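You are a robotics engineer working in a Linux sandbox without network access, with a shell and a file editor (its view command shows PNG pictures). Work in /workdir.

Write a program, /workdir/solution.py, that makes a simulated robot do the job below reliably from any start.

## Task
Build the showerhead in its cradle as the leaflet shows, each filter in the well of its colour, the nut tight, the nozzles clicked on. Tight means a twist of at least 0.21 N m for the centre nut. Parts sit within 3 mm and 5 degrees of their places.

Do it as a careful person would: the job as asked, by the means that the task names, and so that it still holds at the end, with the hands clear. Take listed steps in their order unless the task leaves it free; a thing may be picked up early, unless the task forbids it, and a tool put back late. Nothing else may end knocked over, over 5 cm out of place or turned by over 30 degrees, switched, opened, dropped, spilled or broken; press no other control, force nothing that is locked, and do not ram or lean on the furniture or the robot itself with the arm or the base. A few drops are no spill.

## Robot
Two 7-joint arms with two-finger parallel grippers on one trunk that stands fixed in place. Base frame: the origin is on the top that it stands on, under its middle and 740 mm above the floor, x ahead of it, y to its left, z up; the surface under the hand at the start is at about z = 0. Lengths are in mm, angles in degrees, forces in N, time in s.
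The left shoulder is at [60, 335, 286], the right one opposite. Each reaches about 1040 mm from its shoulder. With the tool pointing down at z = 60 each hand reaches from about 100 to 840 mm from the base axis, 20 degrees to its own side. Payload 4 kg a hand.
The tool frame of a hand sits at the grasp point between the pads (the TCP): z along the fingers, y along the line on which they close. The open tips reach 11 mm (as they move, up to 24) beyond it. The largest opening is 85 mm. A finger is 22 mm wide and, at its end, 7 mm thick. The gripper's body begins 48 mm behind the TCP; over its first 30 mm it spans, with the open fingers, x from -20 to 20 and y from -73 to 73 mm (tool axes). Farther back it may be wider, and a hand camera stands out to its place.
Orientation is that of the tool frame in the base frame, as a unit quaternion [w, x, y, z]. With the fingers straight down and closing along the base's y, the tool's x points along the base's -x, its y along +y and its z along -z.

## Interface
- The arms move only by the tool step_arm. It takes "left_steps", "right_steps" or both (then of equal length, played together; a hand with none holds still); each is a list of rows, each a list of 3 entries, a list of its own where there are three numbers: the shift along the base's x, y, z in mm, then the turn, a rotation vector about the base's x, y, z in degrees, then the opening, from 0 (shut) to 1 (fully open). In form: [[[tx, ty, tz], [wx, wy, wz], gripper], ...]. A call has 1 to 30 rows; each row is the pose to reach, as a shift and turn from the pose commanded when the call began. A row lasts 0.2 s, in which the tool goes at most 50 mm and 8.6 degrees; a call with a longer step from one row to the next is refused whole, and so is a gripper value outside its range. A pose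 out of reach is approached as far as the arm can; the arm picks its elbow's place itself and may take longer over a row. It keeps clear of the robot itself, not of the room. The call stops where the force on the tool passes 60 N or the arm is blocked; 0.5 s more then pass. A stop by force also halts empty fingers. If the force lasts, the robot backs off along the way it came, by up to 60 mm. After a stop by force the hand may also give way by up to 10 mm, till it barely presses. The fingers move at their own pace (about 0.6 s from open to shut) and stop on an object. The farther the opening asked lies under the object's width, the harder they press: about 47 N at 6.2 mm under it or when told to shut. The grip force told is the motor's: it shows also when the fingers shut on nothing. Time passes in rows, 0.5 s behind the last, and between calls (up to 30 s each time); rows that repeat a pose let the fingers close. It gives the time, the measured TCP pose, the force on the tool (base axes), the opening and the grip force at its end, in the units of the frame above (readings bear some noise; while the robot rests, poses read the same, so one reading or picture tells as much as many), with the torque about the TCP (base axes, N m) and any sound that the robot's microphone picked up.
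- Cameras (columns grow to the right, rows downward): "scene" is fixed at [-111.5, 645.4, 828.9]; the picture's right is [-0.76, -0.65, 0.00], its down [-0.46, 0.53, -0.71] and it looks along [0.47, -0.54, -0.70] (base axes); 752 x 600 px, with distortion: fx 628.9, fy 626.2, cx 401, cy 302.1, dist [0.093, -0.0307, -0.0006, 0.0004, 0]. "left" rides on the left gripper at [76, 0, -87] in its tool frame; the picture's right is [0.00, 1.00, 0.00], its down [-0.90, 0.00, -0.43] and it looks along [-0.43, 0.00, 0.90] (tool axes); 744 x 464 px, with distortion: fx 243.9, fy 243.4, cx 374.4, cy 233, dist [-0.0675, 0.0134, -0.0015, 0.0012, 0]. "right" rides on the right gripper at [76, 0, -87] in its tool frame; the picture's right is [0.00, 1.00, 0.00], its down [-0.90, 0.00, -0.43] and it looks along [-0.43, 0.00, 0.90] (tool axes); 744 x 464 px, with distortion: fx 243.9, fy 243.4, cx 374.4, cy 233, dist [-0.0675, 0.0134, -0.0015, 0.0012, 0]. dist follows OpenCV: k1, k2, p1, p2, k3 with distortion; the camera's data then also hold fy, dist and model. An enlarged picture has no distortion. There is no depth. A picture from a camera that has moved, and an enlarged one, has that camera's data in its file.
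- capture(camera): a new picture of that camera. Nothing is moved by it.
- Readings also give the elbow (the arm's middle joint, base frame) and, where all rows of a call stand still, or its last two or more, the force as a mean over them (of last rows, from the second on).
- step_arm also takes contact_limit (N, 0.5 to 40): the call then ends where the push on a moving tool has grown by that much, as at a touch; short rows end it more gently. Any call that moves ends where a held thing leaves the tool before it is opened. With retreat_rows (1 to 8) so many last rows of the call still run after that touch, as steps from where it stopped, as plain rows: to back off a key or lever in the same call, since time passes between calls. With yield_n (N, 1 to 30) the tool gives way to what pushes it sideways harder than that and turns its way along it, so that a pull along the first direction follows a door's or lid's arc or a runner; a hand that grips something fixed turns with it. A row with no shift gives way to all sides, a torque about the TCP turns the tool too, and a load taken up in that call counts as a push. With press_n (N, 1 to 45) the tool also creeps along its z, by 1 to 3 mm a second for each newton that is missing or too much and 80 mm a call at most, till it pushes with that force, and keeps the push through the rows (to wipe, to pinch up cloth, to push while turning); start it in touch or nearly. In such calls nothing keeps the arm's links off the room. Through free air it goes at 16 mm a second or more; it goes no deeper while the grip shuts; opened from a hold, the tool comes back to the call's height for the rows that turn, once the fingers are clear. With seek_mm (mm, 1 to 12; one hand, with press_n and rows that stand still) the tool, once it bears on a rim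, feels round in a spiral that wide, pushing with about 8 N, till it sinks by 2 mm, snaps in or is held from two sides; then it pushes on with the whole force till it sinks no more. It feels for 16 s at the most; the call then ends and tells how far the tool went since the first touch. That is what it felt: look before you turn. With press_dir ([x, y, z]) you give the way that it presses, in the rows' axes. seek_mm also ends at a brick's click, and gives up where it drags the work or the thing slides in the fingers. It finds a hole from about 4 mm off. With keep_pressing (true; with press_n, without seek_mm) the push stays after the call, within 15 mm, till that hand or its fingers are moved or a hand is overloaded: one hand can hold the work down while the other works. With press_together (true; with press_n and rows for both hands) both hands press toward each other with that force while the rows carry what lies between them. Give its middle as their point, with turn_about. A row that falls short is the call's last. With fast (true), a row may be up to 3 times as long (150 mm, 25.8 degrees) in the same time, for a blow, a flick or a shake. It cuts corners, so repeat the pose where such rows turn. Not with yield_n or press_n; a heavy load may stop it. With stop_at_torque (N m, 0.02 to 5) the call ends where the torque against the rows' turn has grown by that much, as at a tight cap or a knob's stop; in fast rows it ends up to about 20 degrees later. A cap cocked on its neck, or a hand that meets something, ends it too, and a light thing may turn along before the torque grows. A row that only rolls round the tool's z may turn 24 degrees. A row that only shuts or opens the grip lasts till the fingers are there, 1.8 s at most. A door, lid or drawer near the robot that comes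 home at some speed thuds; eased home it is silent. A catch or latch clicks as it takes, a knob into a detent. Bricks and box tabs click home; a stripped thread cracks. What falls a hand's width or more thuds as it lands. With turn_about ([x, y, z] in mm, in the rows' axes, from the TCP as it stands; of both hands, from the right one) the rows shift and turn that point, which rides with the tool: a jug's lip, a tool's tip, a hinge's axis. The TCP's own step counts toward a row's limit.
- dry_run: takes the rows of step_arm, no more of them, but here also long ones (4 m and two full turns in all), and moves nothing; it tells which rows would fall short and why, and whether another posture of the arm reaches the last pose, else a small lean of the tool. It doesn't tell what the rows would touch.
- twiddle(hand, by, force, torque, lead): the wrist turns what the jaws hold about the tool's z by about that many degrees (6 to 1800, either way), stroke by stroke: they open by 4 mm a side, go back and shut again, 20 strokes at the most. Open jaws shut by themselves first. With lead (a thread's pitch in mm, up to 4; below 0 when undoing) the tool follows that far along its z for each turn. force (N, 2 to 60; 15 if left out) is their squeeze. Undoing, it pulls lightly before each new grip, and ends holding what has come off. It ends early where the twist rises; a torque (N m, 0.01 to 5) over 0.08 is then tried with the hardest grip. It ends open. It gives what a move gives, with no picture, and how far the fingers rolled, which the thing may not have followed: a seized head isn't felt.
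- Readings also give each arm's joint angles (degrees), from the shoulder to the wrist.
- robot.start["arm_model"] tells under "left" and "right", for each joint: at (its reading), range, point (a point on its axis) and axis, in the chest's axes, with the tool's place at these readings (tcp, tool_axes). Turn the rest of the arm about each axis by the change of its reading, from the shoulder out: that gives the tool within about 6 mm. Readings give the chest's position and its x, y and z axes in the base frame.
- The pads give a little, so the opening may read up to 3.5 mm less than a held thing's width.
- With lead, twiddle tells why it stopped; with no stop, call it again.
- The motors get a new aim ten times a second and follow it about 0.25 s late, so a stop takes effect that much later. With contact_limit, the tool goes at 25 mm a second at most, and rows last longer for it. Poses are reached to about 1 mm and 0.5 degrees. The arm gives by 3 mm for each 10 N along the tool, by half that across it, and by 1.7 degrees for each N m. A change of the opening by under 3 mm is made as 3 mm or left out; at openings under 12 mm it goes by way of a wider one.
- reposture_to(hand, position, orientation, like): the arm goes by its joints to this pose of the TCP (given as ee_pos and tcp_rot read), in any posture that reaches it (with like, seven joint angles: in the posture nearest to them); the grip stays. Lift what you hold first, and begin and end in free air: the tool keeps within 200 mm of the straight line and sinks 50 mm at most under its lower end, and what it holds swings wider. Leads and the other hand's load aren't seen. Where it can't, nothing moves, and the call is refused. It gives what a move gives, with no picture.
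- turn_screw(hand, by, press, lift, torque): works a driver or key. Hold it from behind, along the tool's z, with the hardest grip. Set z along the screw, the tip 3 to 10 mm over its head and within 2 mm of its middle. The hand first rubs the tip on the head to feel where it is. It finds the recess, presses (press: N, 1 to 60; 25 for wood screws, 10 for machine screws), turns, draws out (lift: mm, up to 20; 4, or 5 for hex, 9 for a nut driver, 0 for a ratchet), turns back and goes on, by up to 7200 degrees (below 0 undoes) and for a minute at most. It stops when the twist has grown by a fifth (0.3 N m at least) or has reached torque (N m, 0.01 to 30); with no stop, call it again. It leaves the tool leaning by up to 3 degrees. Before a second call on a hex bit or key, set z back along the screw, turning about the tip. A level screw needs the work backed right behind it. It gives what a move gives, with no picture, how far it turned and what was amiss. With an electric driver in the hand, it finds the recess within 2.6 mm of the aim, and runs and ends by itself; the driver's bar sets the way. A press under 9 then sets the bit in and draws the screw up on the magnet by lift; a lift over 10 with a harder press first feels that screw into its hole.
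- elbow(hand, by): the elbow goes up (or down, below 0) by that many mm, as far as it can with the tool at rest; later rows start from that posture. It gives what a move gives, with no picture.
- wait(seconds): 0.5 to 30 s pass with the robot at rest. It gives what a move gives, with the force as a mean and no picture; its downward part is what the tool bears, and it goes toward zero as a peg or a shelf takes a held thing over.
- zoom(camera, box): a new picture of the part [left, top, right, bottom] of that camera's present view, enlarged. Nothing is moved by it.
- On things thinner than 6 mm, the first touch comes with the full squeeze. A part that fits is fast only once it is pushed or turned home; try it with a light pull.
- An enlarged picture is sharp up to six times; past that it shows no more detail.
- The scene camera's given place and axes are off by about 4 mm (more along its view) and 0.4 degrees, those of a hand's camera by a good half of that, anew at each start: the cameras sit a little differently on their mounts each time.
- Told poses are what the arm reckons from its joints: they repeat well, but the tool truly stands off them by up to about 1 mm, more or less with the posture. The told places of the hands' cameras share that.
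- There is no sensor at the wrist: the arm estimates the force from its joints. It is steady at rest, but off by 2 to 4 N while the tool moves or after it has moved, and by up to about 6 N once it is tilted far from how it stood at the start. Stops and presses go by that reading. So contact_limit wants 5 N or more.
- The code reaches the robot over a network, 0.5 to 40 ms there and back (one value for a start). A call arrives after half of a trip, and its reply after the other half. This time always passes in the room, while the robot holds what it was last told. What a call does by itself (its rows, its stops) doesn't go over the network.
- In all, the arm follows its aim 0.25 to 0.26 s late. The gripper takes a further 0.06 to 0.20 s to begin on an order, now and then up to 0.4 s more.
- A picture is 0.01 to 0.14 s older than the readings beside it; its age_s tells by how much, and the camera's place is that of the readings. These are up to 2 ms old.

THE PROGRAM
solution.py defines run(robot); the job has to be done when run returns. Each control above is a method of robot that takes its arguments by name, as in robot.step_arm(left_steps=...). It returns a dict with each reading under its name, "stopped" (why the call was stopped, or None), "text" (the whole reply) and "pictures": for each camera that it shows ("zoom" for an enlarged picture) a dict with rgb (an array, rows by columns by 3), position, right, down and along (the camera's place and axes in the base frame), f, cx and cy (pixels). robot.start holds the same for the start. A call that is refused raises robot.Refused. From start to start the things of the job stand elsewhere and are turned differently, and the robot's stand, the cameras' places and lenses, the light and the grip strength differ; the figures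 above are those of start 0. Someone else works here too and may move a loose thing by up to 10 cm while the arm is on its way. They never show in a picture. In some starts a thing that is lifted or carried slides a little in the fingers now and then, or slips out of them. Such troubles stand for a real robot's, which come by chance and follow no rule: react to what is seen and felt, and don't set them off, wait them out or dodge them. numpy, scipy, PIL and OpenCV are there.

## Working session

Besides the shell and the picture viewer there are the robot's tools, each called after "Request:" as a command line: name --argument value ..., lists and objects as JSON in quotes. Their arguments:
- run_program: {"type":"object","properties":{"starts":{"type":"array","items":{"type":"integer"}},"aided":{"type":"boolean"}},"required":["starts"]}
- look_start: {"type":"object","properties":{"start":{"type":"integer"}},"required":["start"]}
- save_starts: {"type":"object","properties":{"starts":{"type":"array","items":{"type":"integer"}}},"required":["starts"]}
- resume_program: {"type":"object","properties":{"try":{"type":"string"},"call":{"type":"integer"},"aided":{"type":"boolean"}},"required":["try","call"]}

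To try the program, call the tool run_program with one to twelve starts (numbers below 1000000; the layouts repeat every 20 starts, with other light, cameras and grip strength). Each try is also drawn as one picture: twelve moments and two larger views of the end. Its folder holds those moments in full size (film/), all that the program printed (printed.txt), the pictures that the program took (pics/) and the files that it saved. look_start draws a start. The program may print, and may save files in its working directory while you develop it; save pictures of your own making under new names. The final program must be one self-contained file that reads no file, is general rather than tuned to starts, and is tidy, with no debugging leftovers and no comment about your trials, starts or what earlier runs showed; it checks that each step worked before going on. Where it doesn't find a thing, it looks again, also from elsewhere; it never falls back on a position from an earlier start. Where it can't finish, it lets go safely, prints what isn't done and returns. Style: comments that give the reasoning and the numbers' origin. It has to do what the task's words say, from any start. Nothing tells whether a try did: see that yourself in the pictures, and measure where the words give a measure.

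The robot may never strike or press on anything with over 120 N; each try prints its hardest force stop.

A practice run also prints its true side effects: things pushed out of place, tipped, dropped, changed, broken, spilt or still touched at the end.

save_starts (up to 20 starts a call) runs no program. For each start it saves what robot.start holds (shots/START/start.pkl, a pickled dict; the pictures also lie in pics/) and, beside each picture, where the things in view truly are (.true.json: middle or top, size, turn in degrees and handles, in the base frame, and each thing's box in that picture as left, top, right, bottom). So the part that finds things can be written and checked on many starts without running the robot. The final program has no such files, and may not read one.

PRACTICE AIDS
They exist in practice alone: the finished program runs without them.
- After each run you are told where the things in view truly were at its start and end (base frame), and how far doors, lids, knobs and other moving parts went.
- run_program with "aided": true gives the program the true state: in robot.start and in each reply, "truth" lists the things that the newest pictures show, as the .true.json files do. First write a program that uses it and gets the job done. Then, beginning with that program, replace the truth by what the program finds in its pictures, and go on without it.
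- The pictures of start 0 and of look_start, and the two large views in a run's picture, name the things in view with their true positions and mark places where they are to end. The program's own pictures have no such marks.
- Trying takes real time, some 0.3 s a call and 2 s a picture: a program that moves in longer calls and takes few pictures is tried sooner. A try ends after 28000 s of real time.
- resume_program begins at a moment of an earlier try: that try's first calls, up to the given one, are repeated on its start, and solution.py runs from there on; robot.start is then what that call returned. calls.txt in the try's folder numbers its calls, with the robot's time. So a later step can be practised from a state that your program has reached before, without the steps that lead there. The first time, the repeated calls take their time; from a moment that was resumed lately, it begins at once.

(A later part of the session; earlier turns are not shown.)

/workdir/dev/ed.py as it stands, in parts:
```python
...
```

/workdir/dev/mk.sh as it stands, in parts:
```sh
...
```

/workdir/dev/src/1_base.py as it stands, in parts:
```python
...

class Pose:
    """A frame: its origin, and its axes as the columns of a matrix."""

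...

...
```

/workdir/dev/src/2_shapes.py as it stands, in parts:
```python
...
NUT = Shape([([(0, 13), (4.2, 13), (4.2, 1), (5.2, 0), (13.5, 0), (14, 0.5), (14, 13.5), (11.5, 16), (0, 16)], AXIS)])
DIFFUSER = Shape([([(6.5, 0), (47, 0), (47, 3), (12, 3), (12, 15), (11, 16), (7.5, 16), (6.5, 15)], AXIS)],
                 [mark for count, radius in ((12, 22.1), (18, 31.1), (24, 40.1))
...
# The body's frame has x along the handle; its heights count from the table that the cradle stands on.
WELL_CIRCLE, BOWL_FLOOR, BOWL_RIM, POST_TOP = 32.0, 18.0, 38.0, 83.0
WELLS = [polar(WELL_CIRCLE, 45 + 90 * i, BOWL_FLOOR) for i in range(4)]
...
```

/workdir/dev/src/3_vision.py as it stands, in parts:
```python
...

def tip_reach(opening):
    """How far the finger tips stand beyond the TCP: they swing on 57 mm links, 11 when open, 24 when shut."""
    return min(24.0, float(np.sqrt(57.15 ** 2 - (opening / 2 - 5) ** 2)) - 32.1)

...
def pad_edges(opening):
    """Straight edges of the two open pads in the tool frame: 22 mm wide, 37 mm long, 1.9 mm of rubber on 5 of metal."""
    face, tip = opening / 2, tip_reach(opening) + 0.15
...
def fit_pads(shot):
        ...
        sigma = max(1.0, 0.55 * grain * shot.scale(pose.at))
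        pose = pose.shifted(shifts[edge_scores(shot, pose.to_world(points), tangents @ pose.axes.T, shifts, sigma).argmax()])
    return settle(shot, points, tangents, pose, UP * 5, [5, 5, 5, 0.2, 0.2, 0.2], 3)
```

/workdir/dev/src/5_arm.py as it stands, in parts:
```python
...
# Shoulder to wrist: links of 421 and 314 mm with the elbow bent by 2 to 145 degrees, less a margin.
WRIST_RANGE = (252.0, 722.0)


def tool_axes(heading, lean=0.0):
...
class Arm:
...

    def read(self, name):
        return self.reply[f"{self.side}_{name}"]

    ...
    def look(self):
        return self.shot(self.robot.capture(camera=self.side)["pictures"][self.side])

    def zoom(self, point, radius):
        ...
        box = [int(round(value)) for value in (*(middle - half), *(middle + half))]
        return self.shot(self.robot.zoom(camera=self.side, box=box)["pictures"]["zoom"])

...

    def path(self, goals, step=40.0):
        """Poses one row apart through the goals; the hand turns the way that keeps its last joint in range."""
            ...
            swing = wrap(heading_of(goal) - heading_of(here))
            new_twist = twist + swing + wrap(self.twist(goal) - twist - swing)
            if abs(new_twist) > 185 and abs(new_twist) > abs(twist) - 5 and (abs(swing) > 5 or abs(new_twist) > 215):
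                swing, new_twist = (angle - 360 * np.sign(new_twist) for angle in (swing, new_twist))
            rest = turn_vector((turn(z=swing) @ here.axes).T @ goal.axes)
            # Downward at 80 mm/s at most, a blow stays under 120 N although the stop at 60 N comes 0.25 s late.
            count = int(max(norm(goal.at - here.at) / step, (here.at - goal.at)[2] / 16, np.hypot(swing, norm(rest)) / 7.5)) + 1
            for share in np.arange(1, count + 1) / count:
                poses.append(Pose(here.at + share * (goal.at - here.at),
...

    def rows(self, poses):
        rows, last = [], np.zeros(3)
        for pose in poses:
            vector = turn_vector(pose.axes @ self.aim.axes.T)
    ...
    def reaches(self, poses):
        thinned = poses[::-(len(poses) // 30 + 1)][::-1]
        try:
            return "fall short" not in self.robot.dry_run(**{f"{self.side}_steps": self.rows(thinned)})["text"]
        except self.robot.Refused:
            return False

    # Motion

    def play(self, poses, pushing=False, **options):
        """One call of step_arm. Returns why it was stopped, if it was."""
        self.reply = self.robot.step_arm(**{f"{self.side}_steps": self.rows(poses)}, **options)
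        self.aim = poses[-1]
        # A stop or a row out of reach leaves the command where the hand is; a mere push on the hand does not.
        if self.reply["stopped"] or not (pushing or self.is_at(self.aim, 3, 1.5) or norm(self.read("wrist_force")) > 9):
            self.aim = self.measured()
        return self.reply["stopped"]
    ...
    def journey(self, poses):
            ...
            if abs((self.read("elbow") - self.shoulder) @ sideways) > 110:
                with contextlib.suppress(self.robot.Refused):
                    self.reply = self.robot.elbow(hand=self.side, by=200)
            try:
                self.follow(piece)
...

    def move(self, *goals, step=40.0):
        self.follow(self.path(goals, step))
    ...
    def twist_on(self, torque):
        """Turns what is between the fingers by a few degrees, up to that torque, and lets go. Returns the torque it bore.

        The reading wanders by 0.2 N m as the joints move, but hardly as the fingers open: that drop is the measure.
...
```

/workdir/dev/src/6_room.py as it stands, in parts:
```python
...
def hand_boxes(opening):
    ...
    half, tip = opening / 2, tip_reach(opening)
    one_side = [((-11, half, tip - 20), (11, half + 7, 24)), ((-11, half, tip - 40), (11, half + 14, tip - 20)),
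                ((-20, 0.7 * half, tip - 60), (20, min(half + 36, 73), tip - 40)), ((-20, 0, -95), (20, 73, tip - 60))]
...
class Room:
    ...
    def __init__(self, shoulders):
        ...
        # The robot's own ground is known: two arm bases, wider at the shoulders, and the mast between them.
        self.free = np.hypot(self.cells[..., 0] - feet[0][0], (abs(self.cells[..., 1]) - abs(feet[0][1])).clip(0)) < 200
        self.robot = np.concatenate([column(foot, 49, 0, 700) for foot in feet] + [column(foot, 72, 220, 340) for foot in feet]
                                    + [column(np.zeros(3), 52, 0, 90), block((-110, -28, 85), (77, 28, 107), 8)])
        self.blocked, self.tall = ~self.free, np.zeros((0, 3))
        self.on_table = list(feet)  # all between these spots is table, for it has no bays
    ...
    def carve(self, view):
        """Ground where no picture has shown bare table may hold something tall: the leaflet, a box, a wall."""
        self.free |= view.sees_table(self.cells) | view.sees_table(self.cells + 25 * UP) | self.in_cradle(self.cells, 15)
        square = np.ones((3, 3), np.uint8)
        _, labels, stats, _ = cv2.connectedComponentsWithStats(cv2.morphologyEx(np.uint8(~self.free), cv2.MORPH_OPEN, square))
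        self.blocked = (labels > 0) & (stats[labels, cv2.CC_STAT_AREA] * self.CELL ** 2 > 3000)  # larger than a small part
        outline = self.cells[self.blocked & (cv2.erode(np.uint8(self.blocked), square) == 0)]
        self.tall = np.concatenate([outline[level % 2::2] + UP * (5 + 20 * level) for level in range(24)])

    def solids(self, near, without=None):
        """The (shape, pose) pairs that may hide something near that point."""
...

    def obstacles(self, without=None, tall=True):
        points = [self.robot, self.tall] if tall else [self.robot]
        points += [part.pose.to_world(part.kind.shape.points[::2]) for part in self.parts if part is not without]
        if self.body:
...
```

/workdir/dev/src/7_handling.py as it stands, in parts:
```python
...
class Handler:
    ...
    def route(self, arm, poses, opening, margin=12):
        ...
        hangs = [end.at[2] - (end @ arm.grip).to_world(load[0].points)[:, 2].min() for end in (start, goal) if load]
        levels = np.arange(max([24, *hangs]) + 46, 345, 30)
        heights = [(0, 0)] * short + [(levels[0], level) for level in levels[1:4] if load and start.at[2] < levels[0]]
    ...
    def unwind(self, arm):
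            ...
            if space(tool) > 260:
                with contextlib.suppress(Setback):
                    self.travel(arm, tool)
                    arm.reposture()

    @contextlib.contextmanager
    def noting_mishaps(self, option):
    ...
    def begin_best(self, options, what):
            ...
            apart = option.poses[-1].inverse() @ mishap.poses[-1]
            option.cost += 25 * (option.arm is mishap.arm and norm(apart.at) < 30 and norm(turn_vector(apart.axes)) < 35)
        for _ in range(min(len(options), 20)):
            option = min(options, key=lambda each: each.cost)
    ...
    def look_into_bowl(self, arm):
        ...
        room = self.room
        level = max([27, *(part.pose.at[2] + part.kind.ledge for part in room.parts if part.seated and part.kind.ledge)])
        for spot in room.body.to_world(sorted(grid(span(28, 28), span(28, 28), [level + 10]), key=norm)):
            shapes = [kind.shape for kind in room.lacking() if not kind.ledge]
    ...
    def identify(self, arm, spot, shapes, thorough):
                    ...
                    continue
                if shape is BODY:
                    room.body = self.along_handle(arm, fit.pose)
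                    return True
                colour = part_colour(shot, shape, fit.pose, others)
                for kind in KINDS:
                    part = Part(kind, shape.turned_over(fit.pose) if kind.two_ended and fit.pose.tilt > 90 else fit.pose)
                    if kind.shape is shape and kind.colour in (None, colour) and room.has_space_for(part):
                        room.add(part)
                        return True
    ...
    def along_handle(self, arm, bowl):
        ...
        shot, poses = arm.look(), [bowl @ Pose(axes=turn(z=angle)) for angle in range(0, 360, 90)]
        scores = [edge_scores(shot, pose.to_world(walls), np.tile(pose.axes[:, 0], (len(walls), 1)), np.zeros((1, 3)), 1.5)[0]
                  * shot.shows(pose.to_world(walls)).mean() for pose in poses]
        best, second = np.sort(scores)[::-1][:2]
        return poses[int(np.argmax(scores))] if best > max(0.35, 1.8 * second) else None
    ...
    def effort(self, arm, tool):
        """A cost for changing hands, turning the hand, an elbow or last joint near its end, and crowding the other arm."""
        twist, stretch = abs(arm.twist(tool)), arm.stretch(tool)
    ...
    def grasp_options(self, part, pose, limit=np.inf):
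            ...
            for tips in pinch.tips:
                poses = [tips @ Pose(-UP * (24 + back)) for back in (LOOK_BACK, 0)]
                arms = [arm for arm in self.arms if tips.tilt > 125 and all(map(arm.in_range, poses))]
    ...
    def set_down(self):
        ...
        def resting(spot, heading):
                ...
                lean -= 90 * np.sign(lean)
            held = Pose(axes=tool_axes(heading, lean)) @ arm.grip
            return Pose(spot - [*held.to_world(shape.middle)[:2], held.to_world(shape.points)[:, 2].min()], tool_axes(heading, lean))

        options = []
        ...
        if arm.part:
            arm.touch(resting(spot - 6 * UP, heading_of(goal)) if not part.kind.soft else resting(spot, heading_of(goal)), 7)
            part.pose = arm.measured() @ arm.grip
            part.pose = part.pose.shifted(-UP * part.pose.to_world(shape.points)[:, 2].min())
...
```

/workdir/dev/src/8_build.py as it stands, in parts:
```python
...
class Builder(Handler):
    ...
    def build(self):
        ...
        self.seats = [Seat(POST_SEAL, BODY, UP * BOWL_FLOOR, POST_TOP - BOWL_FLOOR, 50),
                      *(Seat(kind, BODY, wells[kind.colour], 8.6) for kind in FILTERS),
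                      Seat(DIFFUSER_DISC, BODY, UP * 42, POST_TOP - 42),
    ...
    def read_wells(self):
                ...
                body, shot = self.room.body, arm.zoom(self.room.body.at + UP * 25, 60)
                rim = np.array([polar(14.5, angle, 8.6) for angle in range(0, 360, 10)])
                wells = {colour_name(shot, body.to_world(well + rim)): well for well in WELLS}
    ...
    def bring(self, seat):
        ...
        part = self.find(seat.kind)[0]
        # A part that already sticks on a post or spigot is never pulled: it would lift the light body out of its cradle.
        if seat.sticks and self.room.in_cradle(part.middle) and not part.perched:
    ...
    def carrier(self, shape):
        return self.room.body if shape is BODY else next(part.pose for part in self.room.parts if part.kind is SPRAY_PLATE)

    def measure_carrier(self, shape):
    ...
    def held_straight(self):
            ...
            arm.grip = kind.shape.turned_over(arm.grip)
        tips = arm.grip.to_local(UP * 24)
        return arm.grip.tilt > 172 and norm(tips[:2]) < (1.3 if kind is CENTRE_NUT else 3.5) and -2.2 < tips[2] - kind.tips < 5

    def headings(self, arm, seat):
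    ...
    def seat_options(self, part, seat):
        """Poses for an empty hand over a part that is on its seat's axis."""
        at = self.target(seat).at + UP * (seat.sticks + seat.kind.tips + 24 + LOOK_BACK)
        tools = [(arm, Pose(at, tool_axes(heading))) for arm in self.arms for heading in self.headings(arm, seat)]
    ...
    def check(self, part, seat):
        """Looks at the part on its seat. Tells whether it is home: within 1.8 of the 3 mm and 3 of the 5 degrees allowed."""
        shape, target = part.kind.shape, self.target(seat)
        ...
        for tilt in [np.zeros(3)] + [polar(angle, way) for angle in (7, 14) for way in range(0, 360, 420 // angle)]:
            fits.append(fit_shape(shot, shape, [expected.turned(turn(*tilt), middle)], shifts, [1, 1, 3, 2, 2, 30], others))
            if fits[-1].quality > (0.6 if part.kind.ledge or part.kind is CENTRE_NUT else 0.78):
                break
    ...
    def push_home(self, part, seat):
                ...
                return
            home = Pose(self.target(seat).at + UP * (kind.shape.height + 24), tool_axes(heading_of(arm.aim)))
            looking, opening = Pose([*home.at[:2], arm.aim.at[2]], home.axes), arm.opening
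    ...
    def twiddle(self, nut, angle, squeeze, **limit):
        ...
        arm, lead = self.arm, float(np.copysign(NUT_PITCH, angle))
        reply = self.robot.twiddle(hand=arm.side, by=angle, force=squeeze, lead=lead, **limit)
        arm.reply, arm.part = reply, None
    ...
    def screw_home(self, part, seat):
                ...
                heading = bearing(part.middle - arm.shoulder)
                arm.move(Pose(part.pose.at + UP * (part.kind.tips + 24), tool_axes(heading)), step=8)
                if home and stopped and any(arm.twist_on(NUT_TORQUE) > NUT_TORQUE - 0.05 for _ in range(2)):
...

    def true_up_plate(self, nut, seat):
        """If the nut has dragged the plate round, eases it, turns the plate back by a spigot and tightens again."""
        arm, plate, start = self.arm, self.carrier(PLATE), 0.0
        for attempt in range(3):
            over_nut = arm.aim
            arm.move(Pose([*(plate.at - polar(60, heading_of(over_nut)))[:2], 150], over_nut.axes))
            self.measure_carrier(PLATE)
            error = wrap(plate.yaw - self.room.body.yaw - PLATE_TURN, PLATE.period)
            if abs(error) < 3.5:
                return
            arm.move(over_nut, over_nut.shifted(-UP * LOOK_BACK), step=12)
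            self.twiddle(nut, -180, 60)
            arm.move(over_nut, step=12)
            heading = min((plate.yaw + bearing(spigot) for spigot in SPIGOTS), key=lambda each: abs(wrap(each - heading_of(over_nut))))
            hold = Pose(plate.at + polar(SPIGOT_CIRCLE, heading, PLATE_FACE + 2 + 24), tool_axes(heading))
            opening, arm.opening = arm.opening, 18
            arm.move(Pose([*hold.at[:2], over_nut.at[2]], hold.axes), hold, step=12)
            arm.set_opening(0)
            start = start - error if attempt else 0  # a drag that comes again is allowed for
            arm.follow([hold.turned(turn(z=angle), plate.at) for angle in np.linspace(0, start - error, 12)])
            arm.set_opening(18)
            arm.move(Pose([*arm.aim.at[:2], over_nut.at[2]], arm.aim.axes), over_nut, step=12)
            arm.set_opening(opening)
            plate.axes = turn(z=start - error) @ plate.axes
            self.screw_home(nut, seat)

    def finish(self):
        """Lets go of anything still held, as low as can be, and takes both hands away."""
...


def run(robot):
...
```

```bash
cd /workdir/dev && rm -rf /workdir/dev/src_before_tidy && cp -r src src_before_tidy && cat > /tmp/e.py <<'EOF'
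exec(open('/workdir/dev/ed.py').read())
sub(1,
'''class Pose:
    """A frame''','''class Pose:
    """A frame''')
sub(2,
'''DIFFUSER = Shape(''','''DIFFUSER = Shape(''')
sub(3,
'''        pose = pose.shifted(shifts[edge_scores(shot, pose.to_world(points), tangents @ pose.axes.T, shifts, sigma).argmax()])
    return settle(shot, points, tangents, pose, UP * 5, [5, 5, 5, 0.2, 0.2, 0.2], 3)

''','''        scores = edge_scores(shot, pose.to_world(points), tangents @ pose.axes.T, shifts, sigma)
        pose = pose.shifted(shifts[scores.argmax()])
    return settle(shot, points, tangents, pose, UP * 5, [5, 5, 5, 0.2, 0.2, 0.2], 3)
''',
'''    """Straight edges of the two open pads in the tool frame: 22 mm wide, 37 mm long, 1.9 mm of rubber on 5 of metal."""''',
'''    """Straight edges of the open pads in the tool frame: 22 mm wide, 37 mm long, 1.9 mm of rubber on 5 of metal."""''')
sub(5,
'''    def read(self, name):
''','''    def call(self, control, **arguments):
        """Works one of the robot's controls; a refusal is a setback like any other."""
        try:
            return getattr(self.robot, control)(**arguments)
        except self.robot.Refused as refusal:
            raise Setback(f"{control} was refused: {refusal}") from refusal

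    def read(self, name):
''',
'''self.robot.capture(camera=self.side)''','''self.call("capture", camera=self.side)''',
'''self.robot.zoom(camera=self.side,''','''self.call("zoom", camera=self.side,''',
'''            new_twist = twist + swing + wrap(self.twist(goal) - twist - swing)
''','''            new_twist = twist + swing + wrap(self.twist(goal) - twist - swing)
            # The joint ends at 225 degrees; only small corrections may go on past the half turn.
''',
'''            count = int(max(norm(goal.at - here.at) / step, (here.at - goal.at)[2] / 16, np.hypot(swing, norm(rest)) / 7.5)) + 1
''','''            count = 1 + int(max(norm(goal.at - here.at) / step, (here.at - goal.at)[2] / 16,
                                np.hypot(swing, norm(rest)) / ROW_TURN))
''',
'''WRIST_RANGE = (252.0, 722.0)
''','''WRIST_RANGE = (252.0, 722.0)
ROW_STEP, ROW_TURN = 40.0, 7.5  # safely under the 50 mm and 8.6 degrees that a row may have
''',
'''def path(self, goals, step=40.0)''','''def path(self, goals, step=ROW_STEP)''',
'''def move(self, *goals, step=40.0)''','''def move(self, *goals, step=ROW_STEP)''',
'''    def rows(self, poses):
''','''    def rows(self, poses):
        """The poses as rows of step_arm; the turn vectors grow on smoothly past half a turn."""
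''',
('''        try:
            return "fall short" not in''','''    # Motion'''),
'''        with contextlib.suppress(Setback):
            return "fall short" not in self.call("dry_run", **{f"{self.side}_steps": self.rows(thinned)})["text"]
        return False

''',
'''        thinned = poses[::-(len(poses) // 30 + 1)][::-1]
''','''        thinned = poses[::-(len(poses) // 30 + 1)][::-1]  # a dry run takes 30 rows, but long ones
''',
'''self.robot.step_arm(**{''','''self.call("step_arm", **{''',
'''        if self.reply["stopped"] or not (pushing or self.is_at(self.aim, 3, 1.5) or norm(self.read("wrist_force")) > 9):
''','''        pushing = pushing or norm(self.read("wrist_force")) > 9
        if self.reply["stopped"] or not (pushing or self.is_at(self.aim, 3, 1.5)):
''',
'''                with contextlib.suppress(self.robot.Refused):
                    self.reply = self.robot.elbow(hand=self.side, by=200)''','''                with contextlib.suppress(Setback):
                    self.reply = self.call("elbow", hand=self.side, by=200)''',
'''        with contextlib.suppress(self.robot.Refused):
            self.reply = self.robot.reposture_to(hand=self.side, position=self.aim.at.tolist(),
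                                                 orientation=[w, x, y, z], like=[0, 0, 0, 125, 0, 50, 0])''',
'''        with contextlib.suppress(Setback):
            self.reply = self.call("reposture_to", hand=self.side, position=self.aim.at.tolist(),
                                   orientation=[w, x, y, z], like=[0, 0, 0, 125, 0, 50, 0])''',
'''        """Turns what is between the fingers by a few degrees, up to that torque, and lets go. Returns the torque it bore.
''','''        """Turns what is between the fingers a few degrees, up to that torque, and lets go. Returns what it bore.
''')
sub(6,
('''        self.free = np.hypot(self.cells''','''        self.blocked, self.tall'''),
'''        beyond = (abs(self.cells[..., 1]) - abs(feet[0][1])).clip(0)
        self.free = np.hypot(self.cells[..., 0] - feet[0][0], beyond) < 200
        self.robot = np.concatenate([*(column(foot, 49, 0, 700) for foot in feet),
                                     *(column(foot, 72, 220, 340) for foot in feet),
                                     column(np.zeros(3), 52, 0, 90), block((-110, -28, 85), (77, 28, 107), 8)])
''',
('''        self.free |= view.sees_table(self.cells)''','''        outline = self.cells'''),
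'''        self.free |= view.sees_table(self.cells) | view.sees_table(self.cells + 25 * UP)
        self.free |= self.in_cradle(self.cells, 15)
        square = np.ones((3, 3), np.uint8)
        unseen = cv2.morphologyEx(np.uint8(~self.free), cv2.MORPH_OPEN, square)
        _, labels, stats, _ = cv2.connectedComponentsWithStats(unseen)
        areas = stats[labels, cv2.CC_STAT_AREA] * self.CELL ** 2
        self.blocked = (labels > 0) & (areas > 3000)  # more than a small part and its shadow cover
''',
'''    def obstacles(self, without=None, tall=True):
''','''    def obstacles(self, without=None, tall=True):
        """Points on all that a hand must not meet."""
''')
sub(7,
'''            option.cost += 25 * (option.arm is mishap.arm and norm(apart.at) < 30 and norm(turn_vector(apart.axes)) < 35)
''','''            if option.arm is mishap.arm and norm(apart.at) < 30 and norm(turn_vector(apart.axes)) < 35:
                option.cost += 25
''',
'''        level = max([27, *(part.pose.at[2] + part.kind.ledge for part in room.parts if part.seated and part.kind.ledge)])
''','''        discs = [part.pose.at[2] + part.kind.ledge for part in room.parts if part.seated and part.kind.ledge]
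        level = max(discs, default=BOWL_FLOOR + WELL_DEPTH)
''',
'''                for kind in KINDS:
                    part = Part(kind, shape.turned_over(fit.pose) if kind.two_ended and fit.pose.tilt > 90 else fit.pose)
''','''                for kind in KINDS:
                    end_over = kind.two_ended and fit.pose.tilt > 90
                    part = Part(kind, shape.turned_over(fit.pose) if end_over else fit.pose)
''',
('''        scores = [edge_scores(shot, pose.to_world(walls)''','''        best, second'''),
'''        scores = []
        for pose in poses:
            points, tangents = pose.to_world(walls), np.tile(pose.axes[:, 0], (len(walls), 1))
            scores.append(edge_scores(shot, points, tangents, np.zeros((1, 3)), 1.5)[0] * shot.shows(points).mean())
''',
'''        """A cost for changing hands, turning the hand, an elbow or last joint near its end, and crowding the other arm."""''',
'''        """A cost for changing hands, turning the hand, a joint near its end, and crowding the other arm."""''',
'''            held = Pose(axes=tool_axes(heading, lean)) @ arm.grip
            return Pose(spot - [*held.to_world(shape.middle)[:2], held.to_world(shape.points)[:, 2].min()], tool_axes(heading, lean))
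''','''            tool = Pose(axes=tool_axes(heading, lean))
            held = tool @ arm.grip
            return tool.shifted(spot - [*held.to_world(shape.middle)[:2], held.to_world(shape.points)[:, 2].min()])
''',
'''            arm.touch(resting(spot - 6 * UP, heading_of(goal)) if not part.kind.soft else resting(spot, heading_of(goal)), 7)
''','''            beyond = 0 if part.kind.soft else 6  # the seal would slide in its light grip before the table is felt
            arm.touch(resting(spot - beyond * UP, heading_of(goal)), 7)
''')
sub(8,
'''        # A part that already sticks on a post or spigot is never pulled: it would lift the light body out of its cradle.''',
'''        # A part that sticks on a post or spigot is never pulled: it would lift the light body out of its cradle.''',
'''wells[kind.colour], 8.6)''','''wells[kind.colour], WELL_DEPTH)''',
'''polar(14.5, angle, 8.6)''','''polar(14.5, angle, WELL_DEPTH)''',
'''        return self.room.body if shape is BODY else next(part.pose for part in self.room.parts if part.kind is SPRAY_PLATE)
''','''        if shape is BODY:
            return self.room.body
        return next(part.pose for part in self.room.parts if part.kind is SPRAY_PLATE)
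''',
'''        return arm.grip.tilt > 172 and norm(tips[:2]) < (1.3 if kind is CENTRE_NUT else 3.5) and -2.2 < tips[2] - kind.tips < 5
''','''        centred = norm(tips[:2]) < (1.3 if kind is CENTRE_NUT else 3.5)  # the nut turns about the tool's own axis
        return arm.grip.tilt > 172 and centred and -2.2 < tips[2] - kind.tips < 5
''',
'''        """Looks at the part on its seat. Tells whether it is home: within 1.8 of the 3 mm and 3 of the 5 degrees allowed."""''',
'''        """Looks whether the part is home: within 1.8 of the 3 mm and 3 of the 5 degrees allowed."""''',
'''            fits.append(fit_shape(shot, shape, [expected.turned(turn(*tilt), middle)], shifts, [1, 1, 3, 2, 2, 30], others))
''','''            guess = expected.turned(turn(*tilt), middle)
            fits.append(fit_shape(shot, shape, [guess], shifts, [1, 1, 3, 2, 2, 30], others))
''',
'''self.robot.twiddle(hand=arm.side,''','''arm.call("twiddle", hand=arm.side,''',
('''    def true_up_plate''','''    def finish'''),
'''    def true_up_plate(self, nut, seat):
        """If the nut has dragged the plate round, eases the nut, turns the plate back and tightens again."""
        arm, plate, allowance = self.arm, self.carrier(PLATE), 0.0
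        for attempt in itertools.count():
            over_nut = arm.aim
            arm.move(Pose([*(plate.at - polar(60, heading_of(over_nut)))[:2], 150], over_nut.axes))
            self.measure_carrier(PLATE)
            error = wrap(plate.yaw - self.room.body.yaw - PLATE_TURN, PLATE.period)
            if abs(error) < (3.5 if attempt < 3 else 5):  # of the 5 degrees allowed
                return
            if attempt == 4:
                raise Stuck("the spray plate keeps turning along with the nut")
            arm.move(over_nut, over_nut.shifted(-UP * LOOK_BACK), step=12)
            self.twiddle(nut, -180, 60)
            arm.move(over_nut, step=12)
            if attempt:  # a drag that comes again is allowed for
                allowance -= error
            self.turn_plate(allowance - error)
            self.screw_home(nut, seat)

    def turn_plate(self, angle):
        """Turns the plate under the eased nut by the nearest spigot, and comes back to where the hand was."""
        arm, plate = self.arm, self.carrier(PLATE)
        start, opening = arm.aim, arm.opening
        headings = [plate.yaw + bearing(spigot) for spigot in SPIGOTS]
        heading = min(headings, key=lambda each: abs(wrap(each - heading_of(start))))
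        hold = Pose(plate.at + polar(SPIGOT_CIRCLE, heading, PLATE_FACE + 2 + TIP_REACH), tool_axes(heading))
        arm.opening = 18  # twice the spigot's width
        arm.move(Pose([*hold.at[:2], start.at[2]], hold.axes), hold, step=12)
        arm.set_opening(0)
        arm.follow([hold.turned(turn(z=share), plate.at) for share in np.linspace(0, angle, 12)])
        plate.axes = turn(z=angle) @ plate.axes
        arm.set_opening(18)
        arm.move(Pose([*arm.aim.at[:2], start.at[2]], arm.aim.axes), start, step=12)
        arm.set_opening(opening)

''',
'''    except (Setback, Stuck, robot.Refused) as trouble:''','''    except (Setback, Stuck) as trouble:''',
'''or 'any part'}.")
    builder.finish()''','''or 'any part'}.")
    finally:
        builder.finish()''',
'''seat.kind.tips + 24 + LOOK_BACK''','''seat.kind.tips + TIP_REACH + LOOK_BACK''',
'''arm.grip.to_local(UP * 24)''','''arm.grip.to_local(UP * TIP_REACH)''',
'''kind.shape.height + 24)''','''kind.shape.height + TIP_REACH)''',
'''part.kind.tips + 24)''','''part.kind.tips + TIP_REACH)''')
sub(7,'''(24 + back)''','''(TIP_REACH + back)''','''max([24, *hangs])''','''max([TIP_REACH, *hangs])''')
sub(6,'''(11, half + 7, 24))''','''(11, half + 7, TIP_REACH))''')
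sub(3,'''def tip_reach(opening):
    """How far the finger tips stand beyond the TCP: they swing on 57 mm links, 11 when open, 24 when shut."""
    return min(24.0,''','''TIP_REACH = 24.0  # how far the shut fingers end beyond the TCP (the robot's data)


def tip_reach(opening):
    """How far the finger tips stand beyond the TCP: they swing on 57 mm links, back to 11 mm when fully open."""
    return min(TIP_REACH,''')
sub(2,'''WELL_CIRCLE, BOWL_FLOOR, BOWL_RIM, POST_TOP = 32.0, 18.0, 38.0, 83.0''','''WELL_CIRCLE, WELL_DEPTH, BOWL_FLOOR, BOWL_RIM, POST_TOP = 32.0, 8.6, 18.0, 38.0, 83.0''')
EOF
python3 /tmp/e.py && ./mk.sh && awk 'length>120 {print FILENAME": "FNR": "length": "$0}' src/*.py; python3 undefined.py | grep -v unused; grep -n "self.robot\." src/*.py; grep -n " 24\b" src/[3-8]*.py; python3 - <<'EOF'
import pickle,glob
f=sorted(glob.glob('/workdir/shots/*/start.pkl'))[0]
s=pickle.load(open(f,'rb')); print(s['arm_model']['left']['range'])
EOF
```

```text
long []
src/5_arm.py:46:        except self.robot.Refused as refusal:
src/5_arm.py:67:        view = self.shot(self.robot.start["pictures"][self.side])
src/5_arm.py:84:        view = self.shot(self.robot.start["pictures"][self.side])
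src/3_vision.py:3:TIP_REACH = 24.0  # how far the shut fingers end beyond the TCP (the robot's data)
[[-175.0, 175.0], [-126.0, 126.0], [-175.0, 175.0], [2.0, 145.0], [-175.0, 175.0], [-117.0, 117.0], [-175.0, 175.0]]
```

```bash
cd /workdir/dev && cat > /tmp/e.py <<'EOF'
exec(open('/workdir/dev/ed.py').read())
sub(5,'''# The joint ends at 225 degrees; only small corrections may go on past the half turn.''',
'''# The joint ends at 175 degrees; a swing of the elbow adds enough to that for a small correction.''')
EOF
python3 /tmp/e.py && ./mk.sh dev/spy.py dev/drops.py
```

```text
(no output)
```

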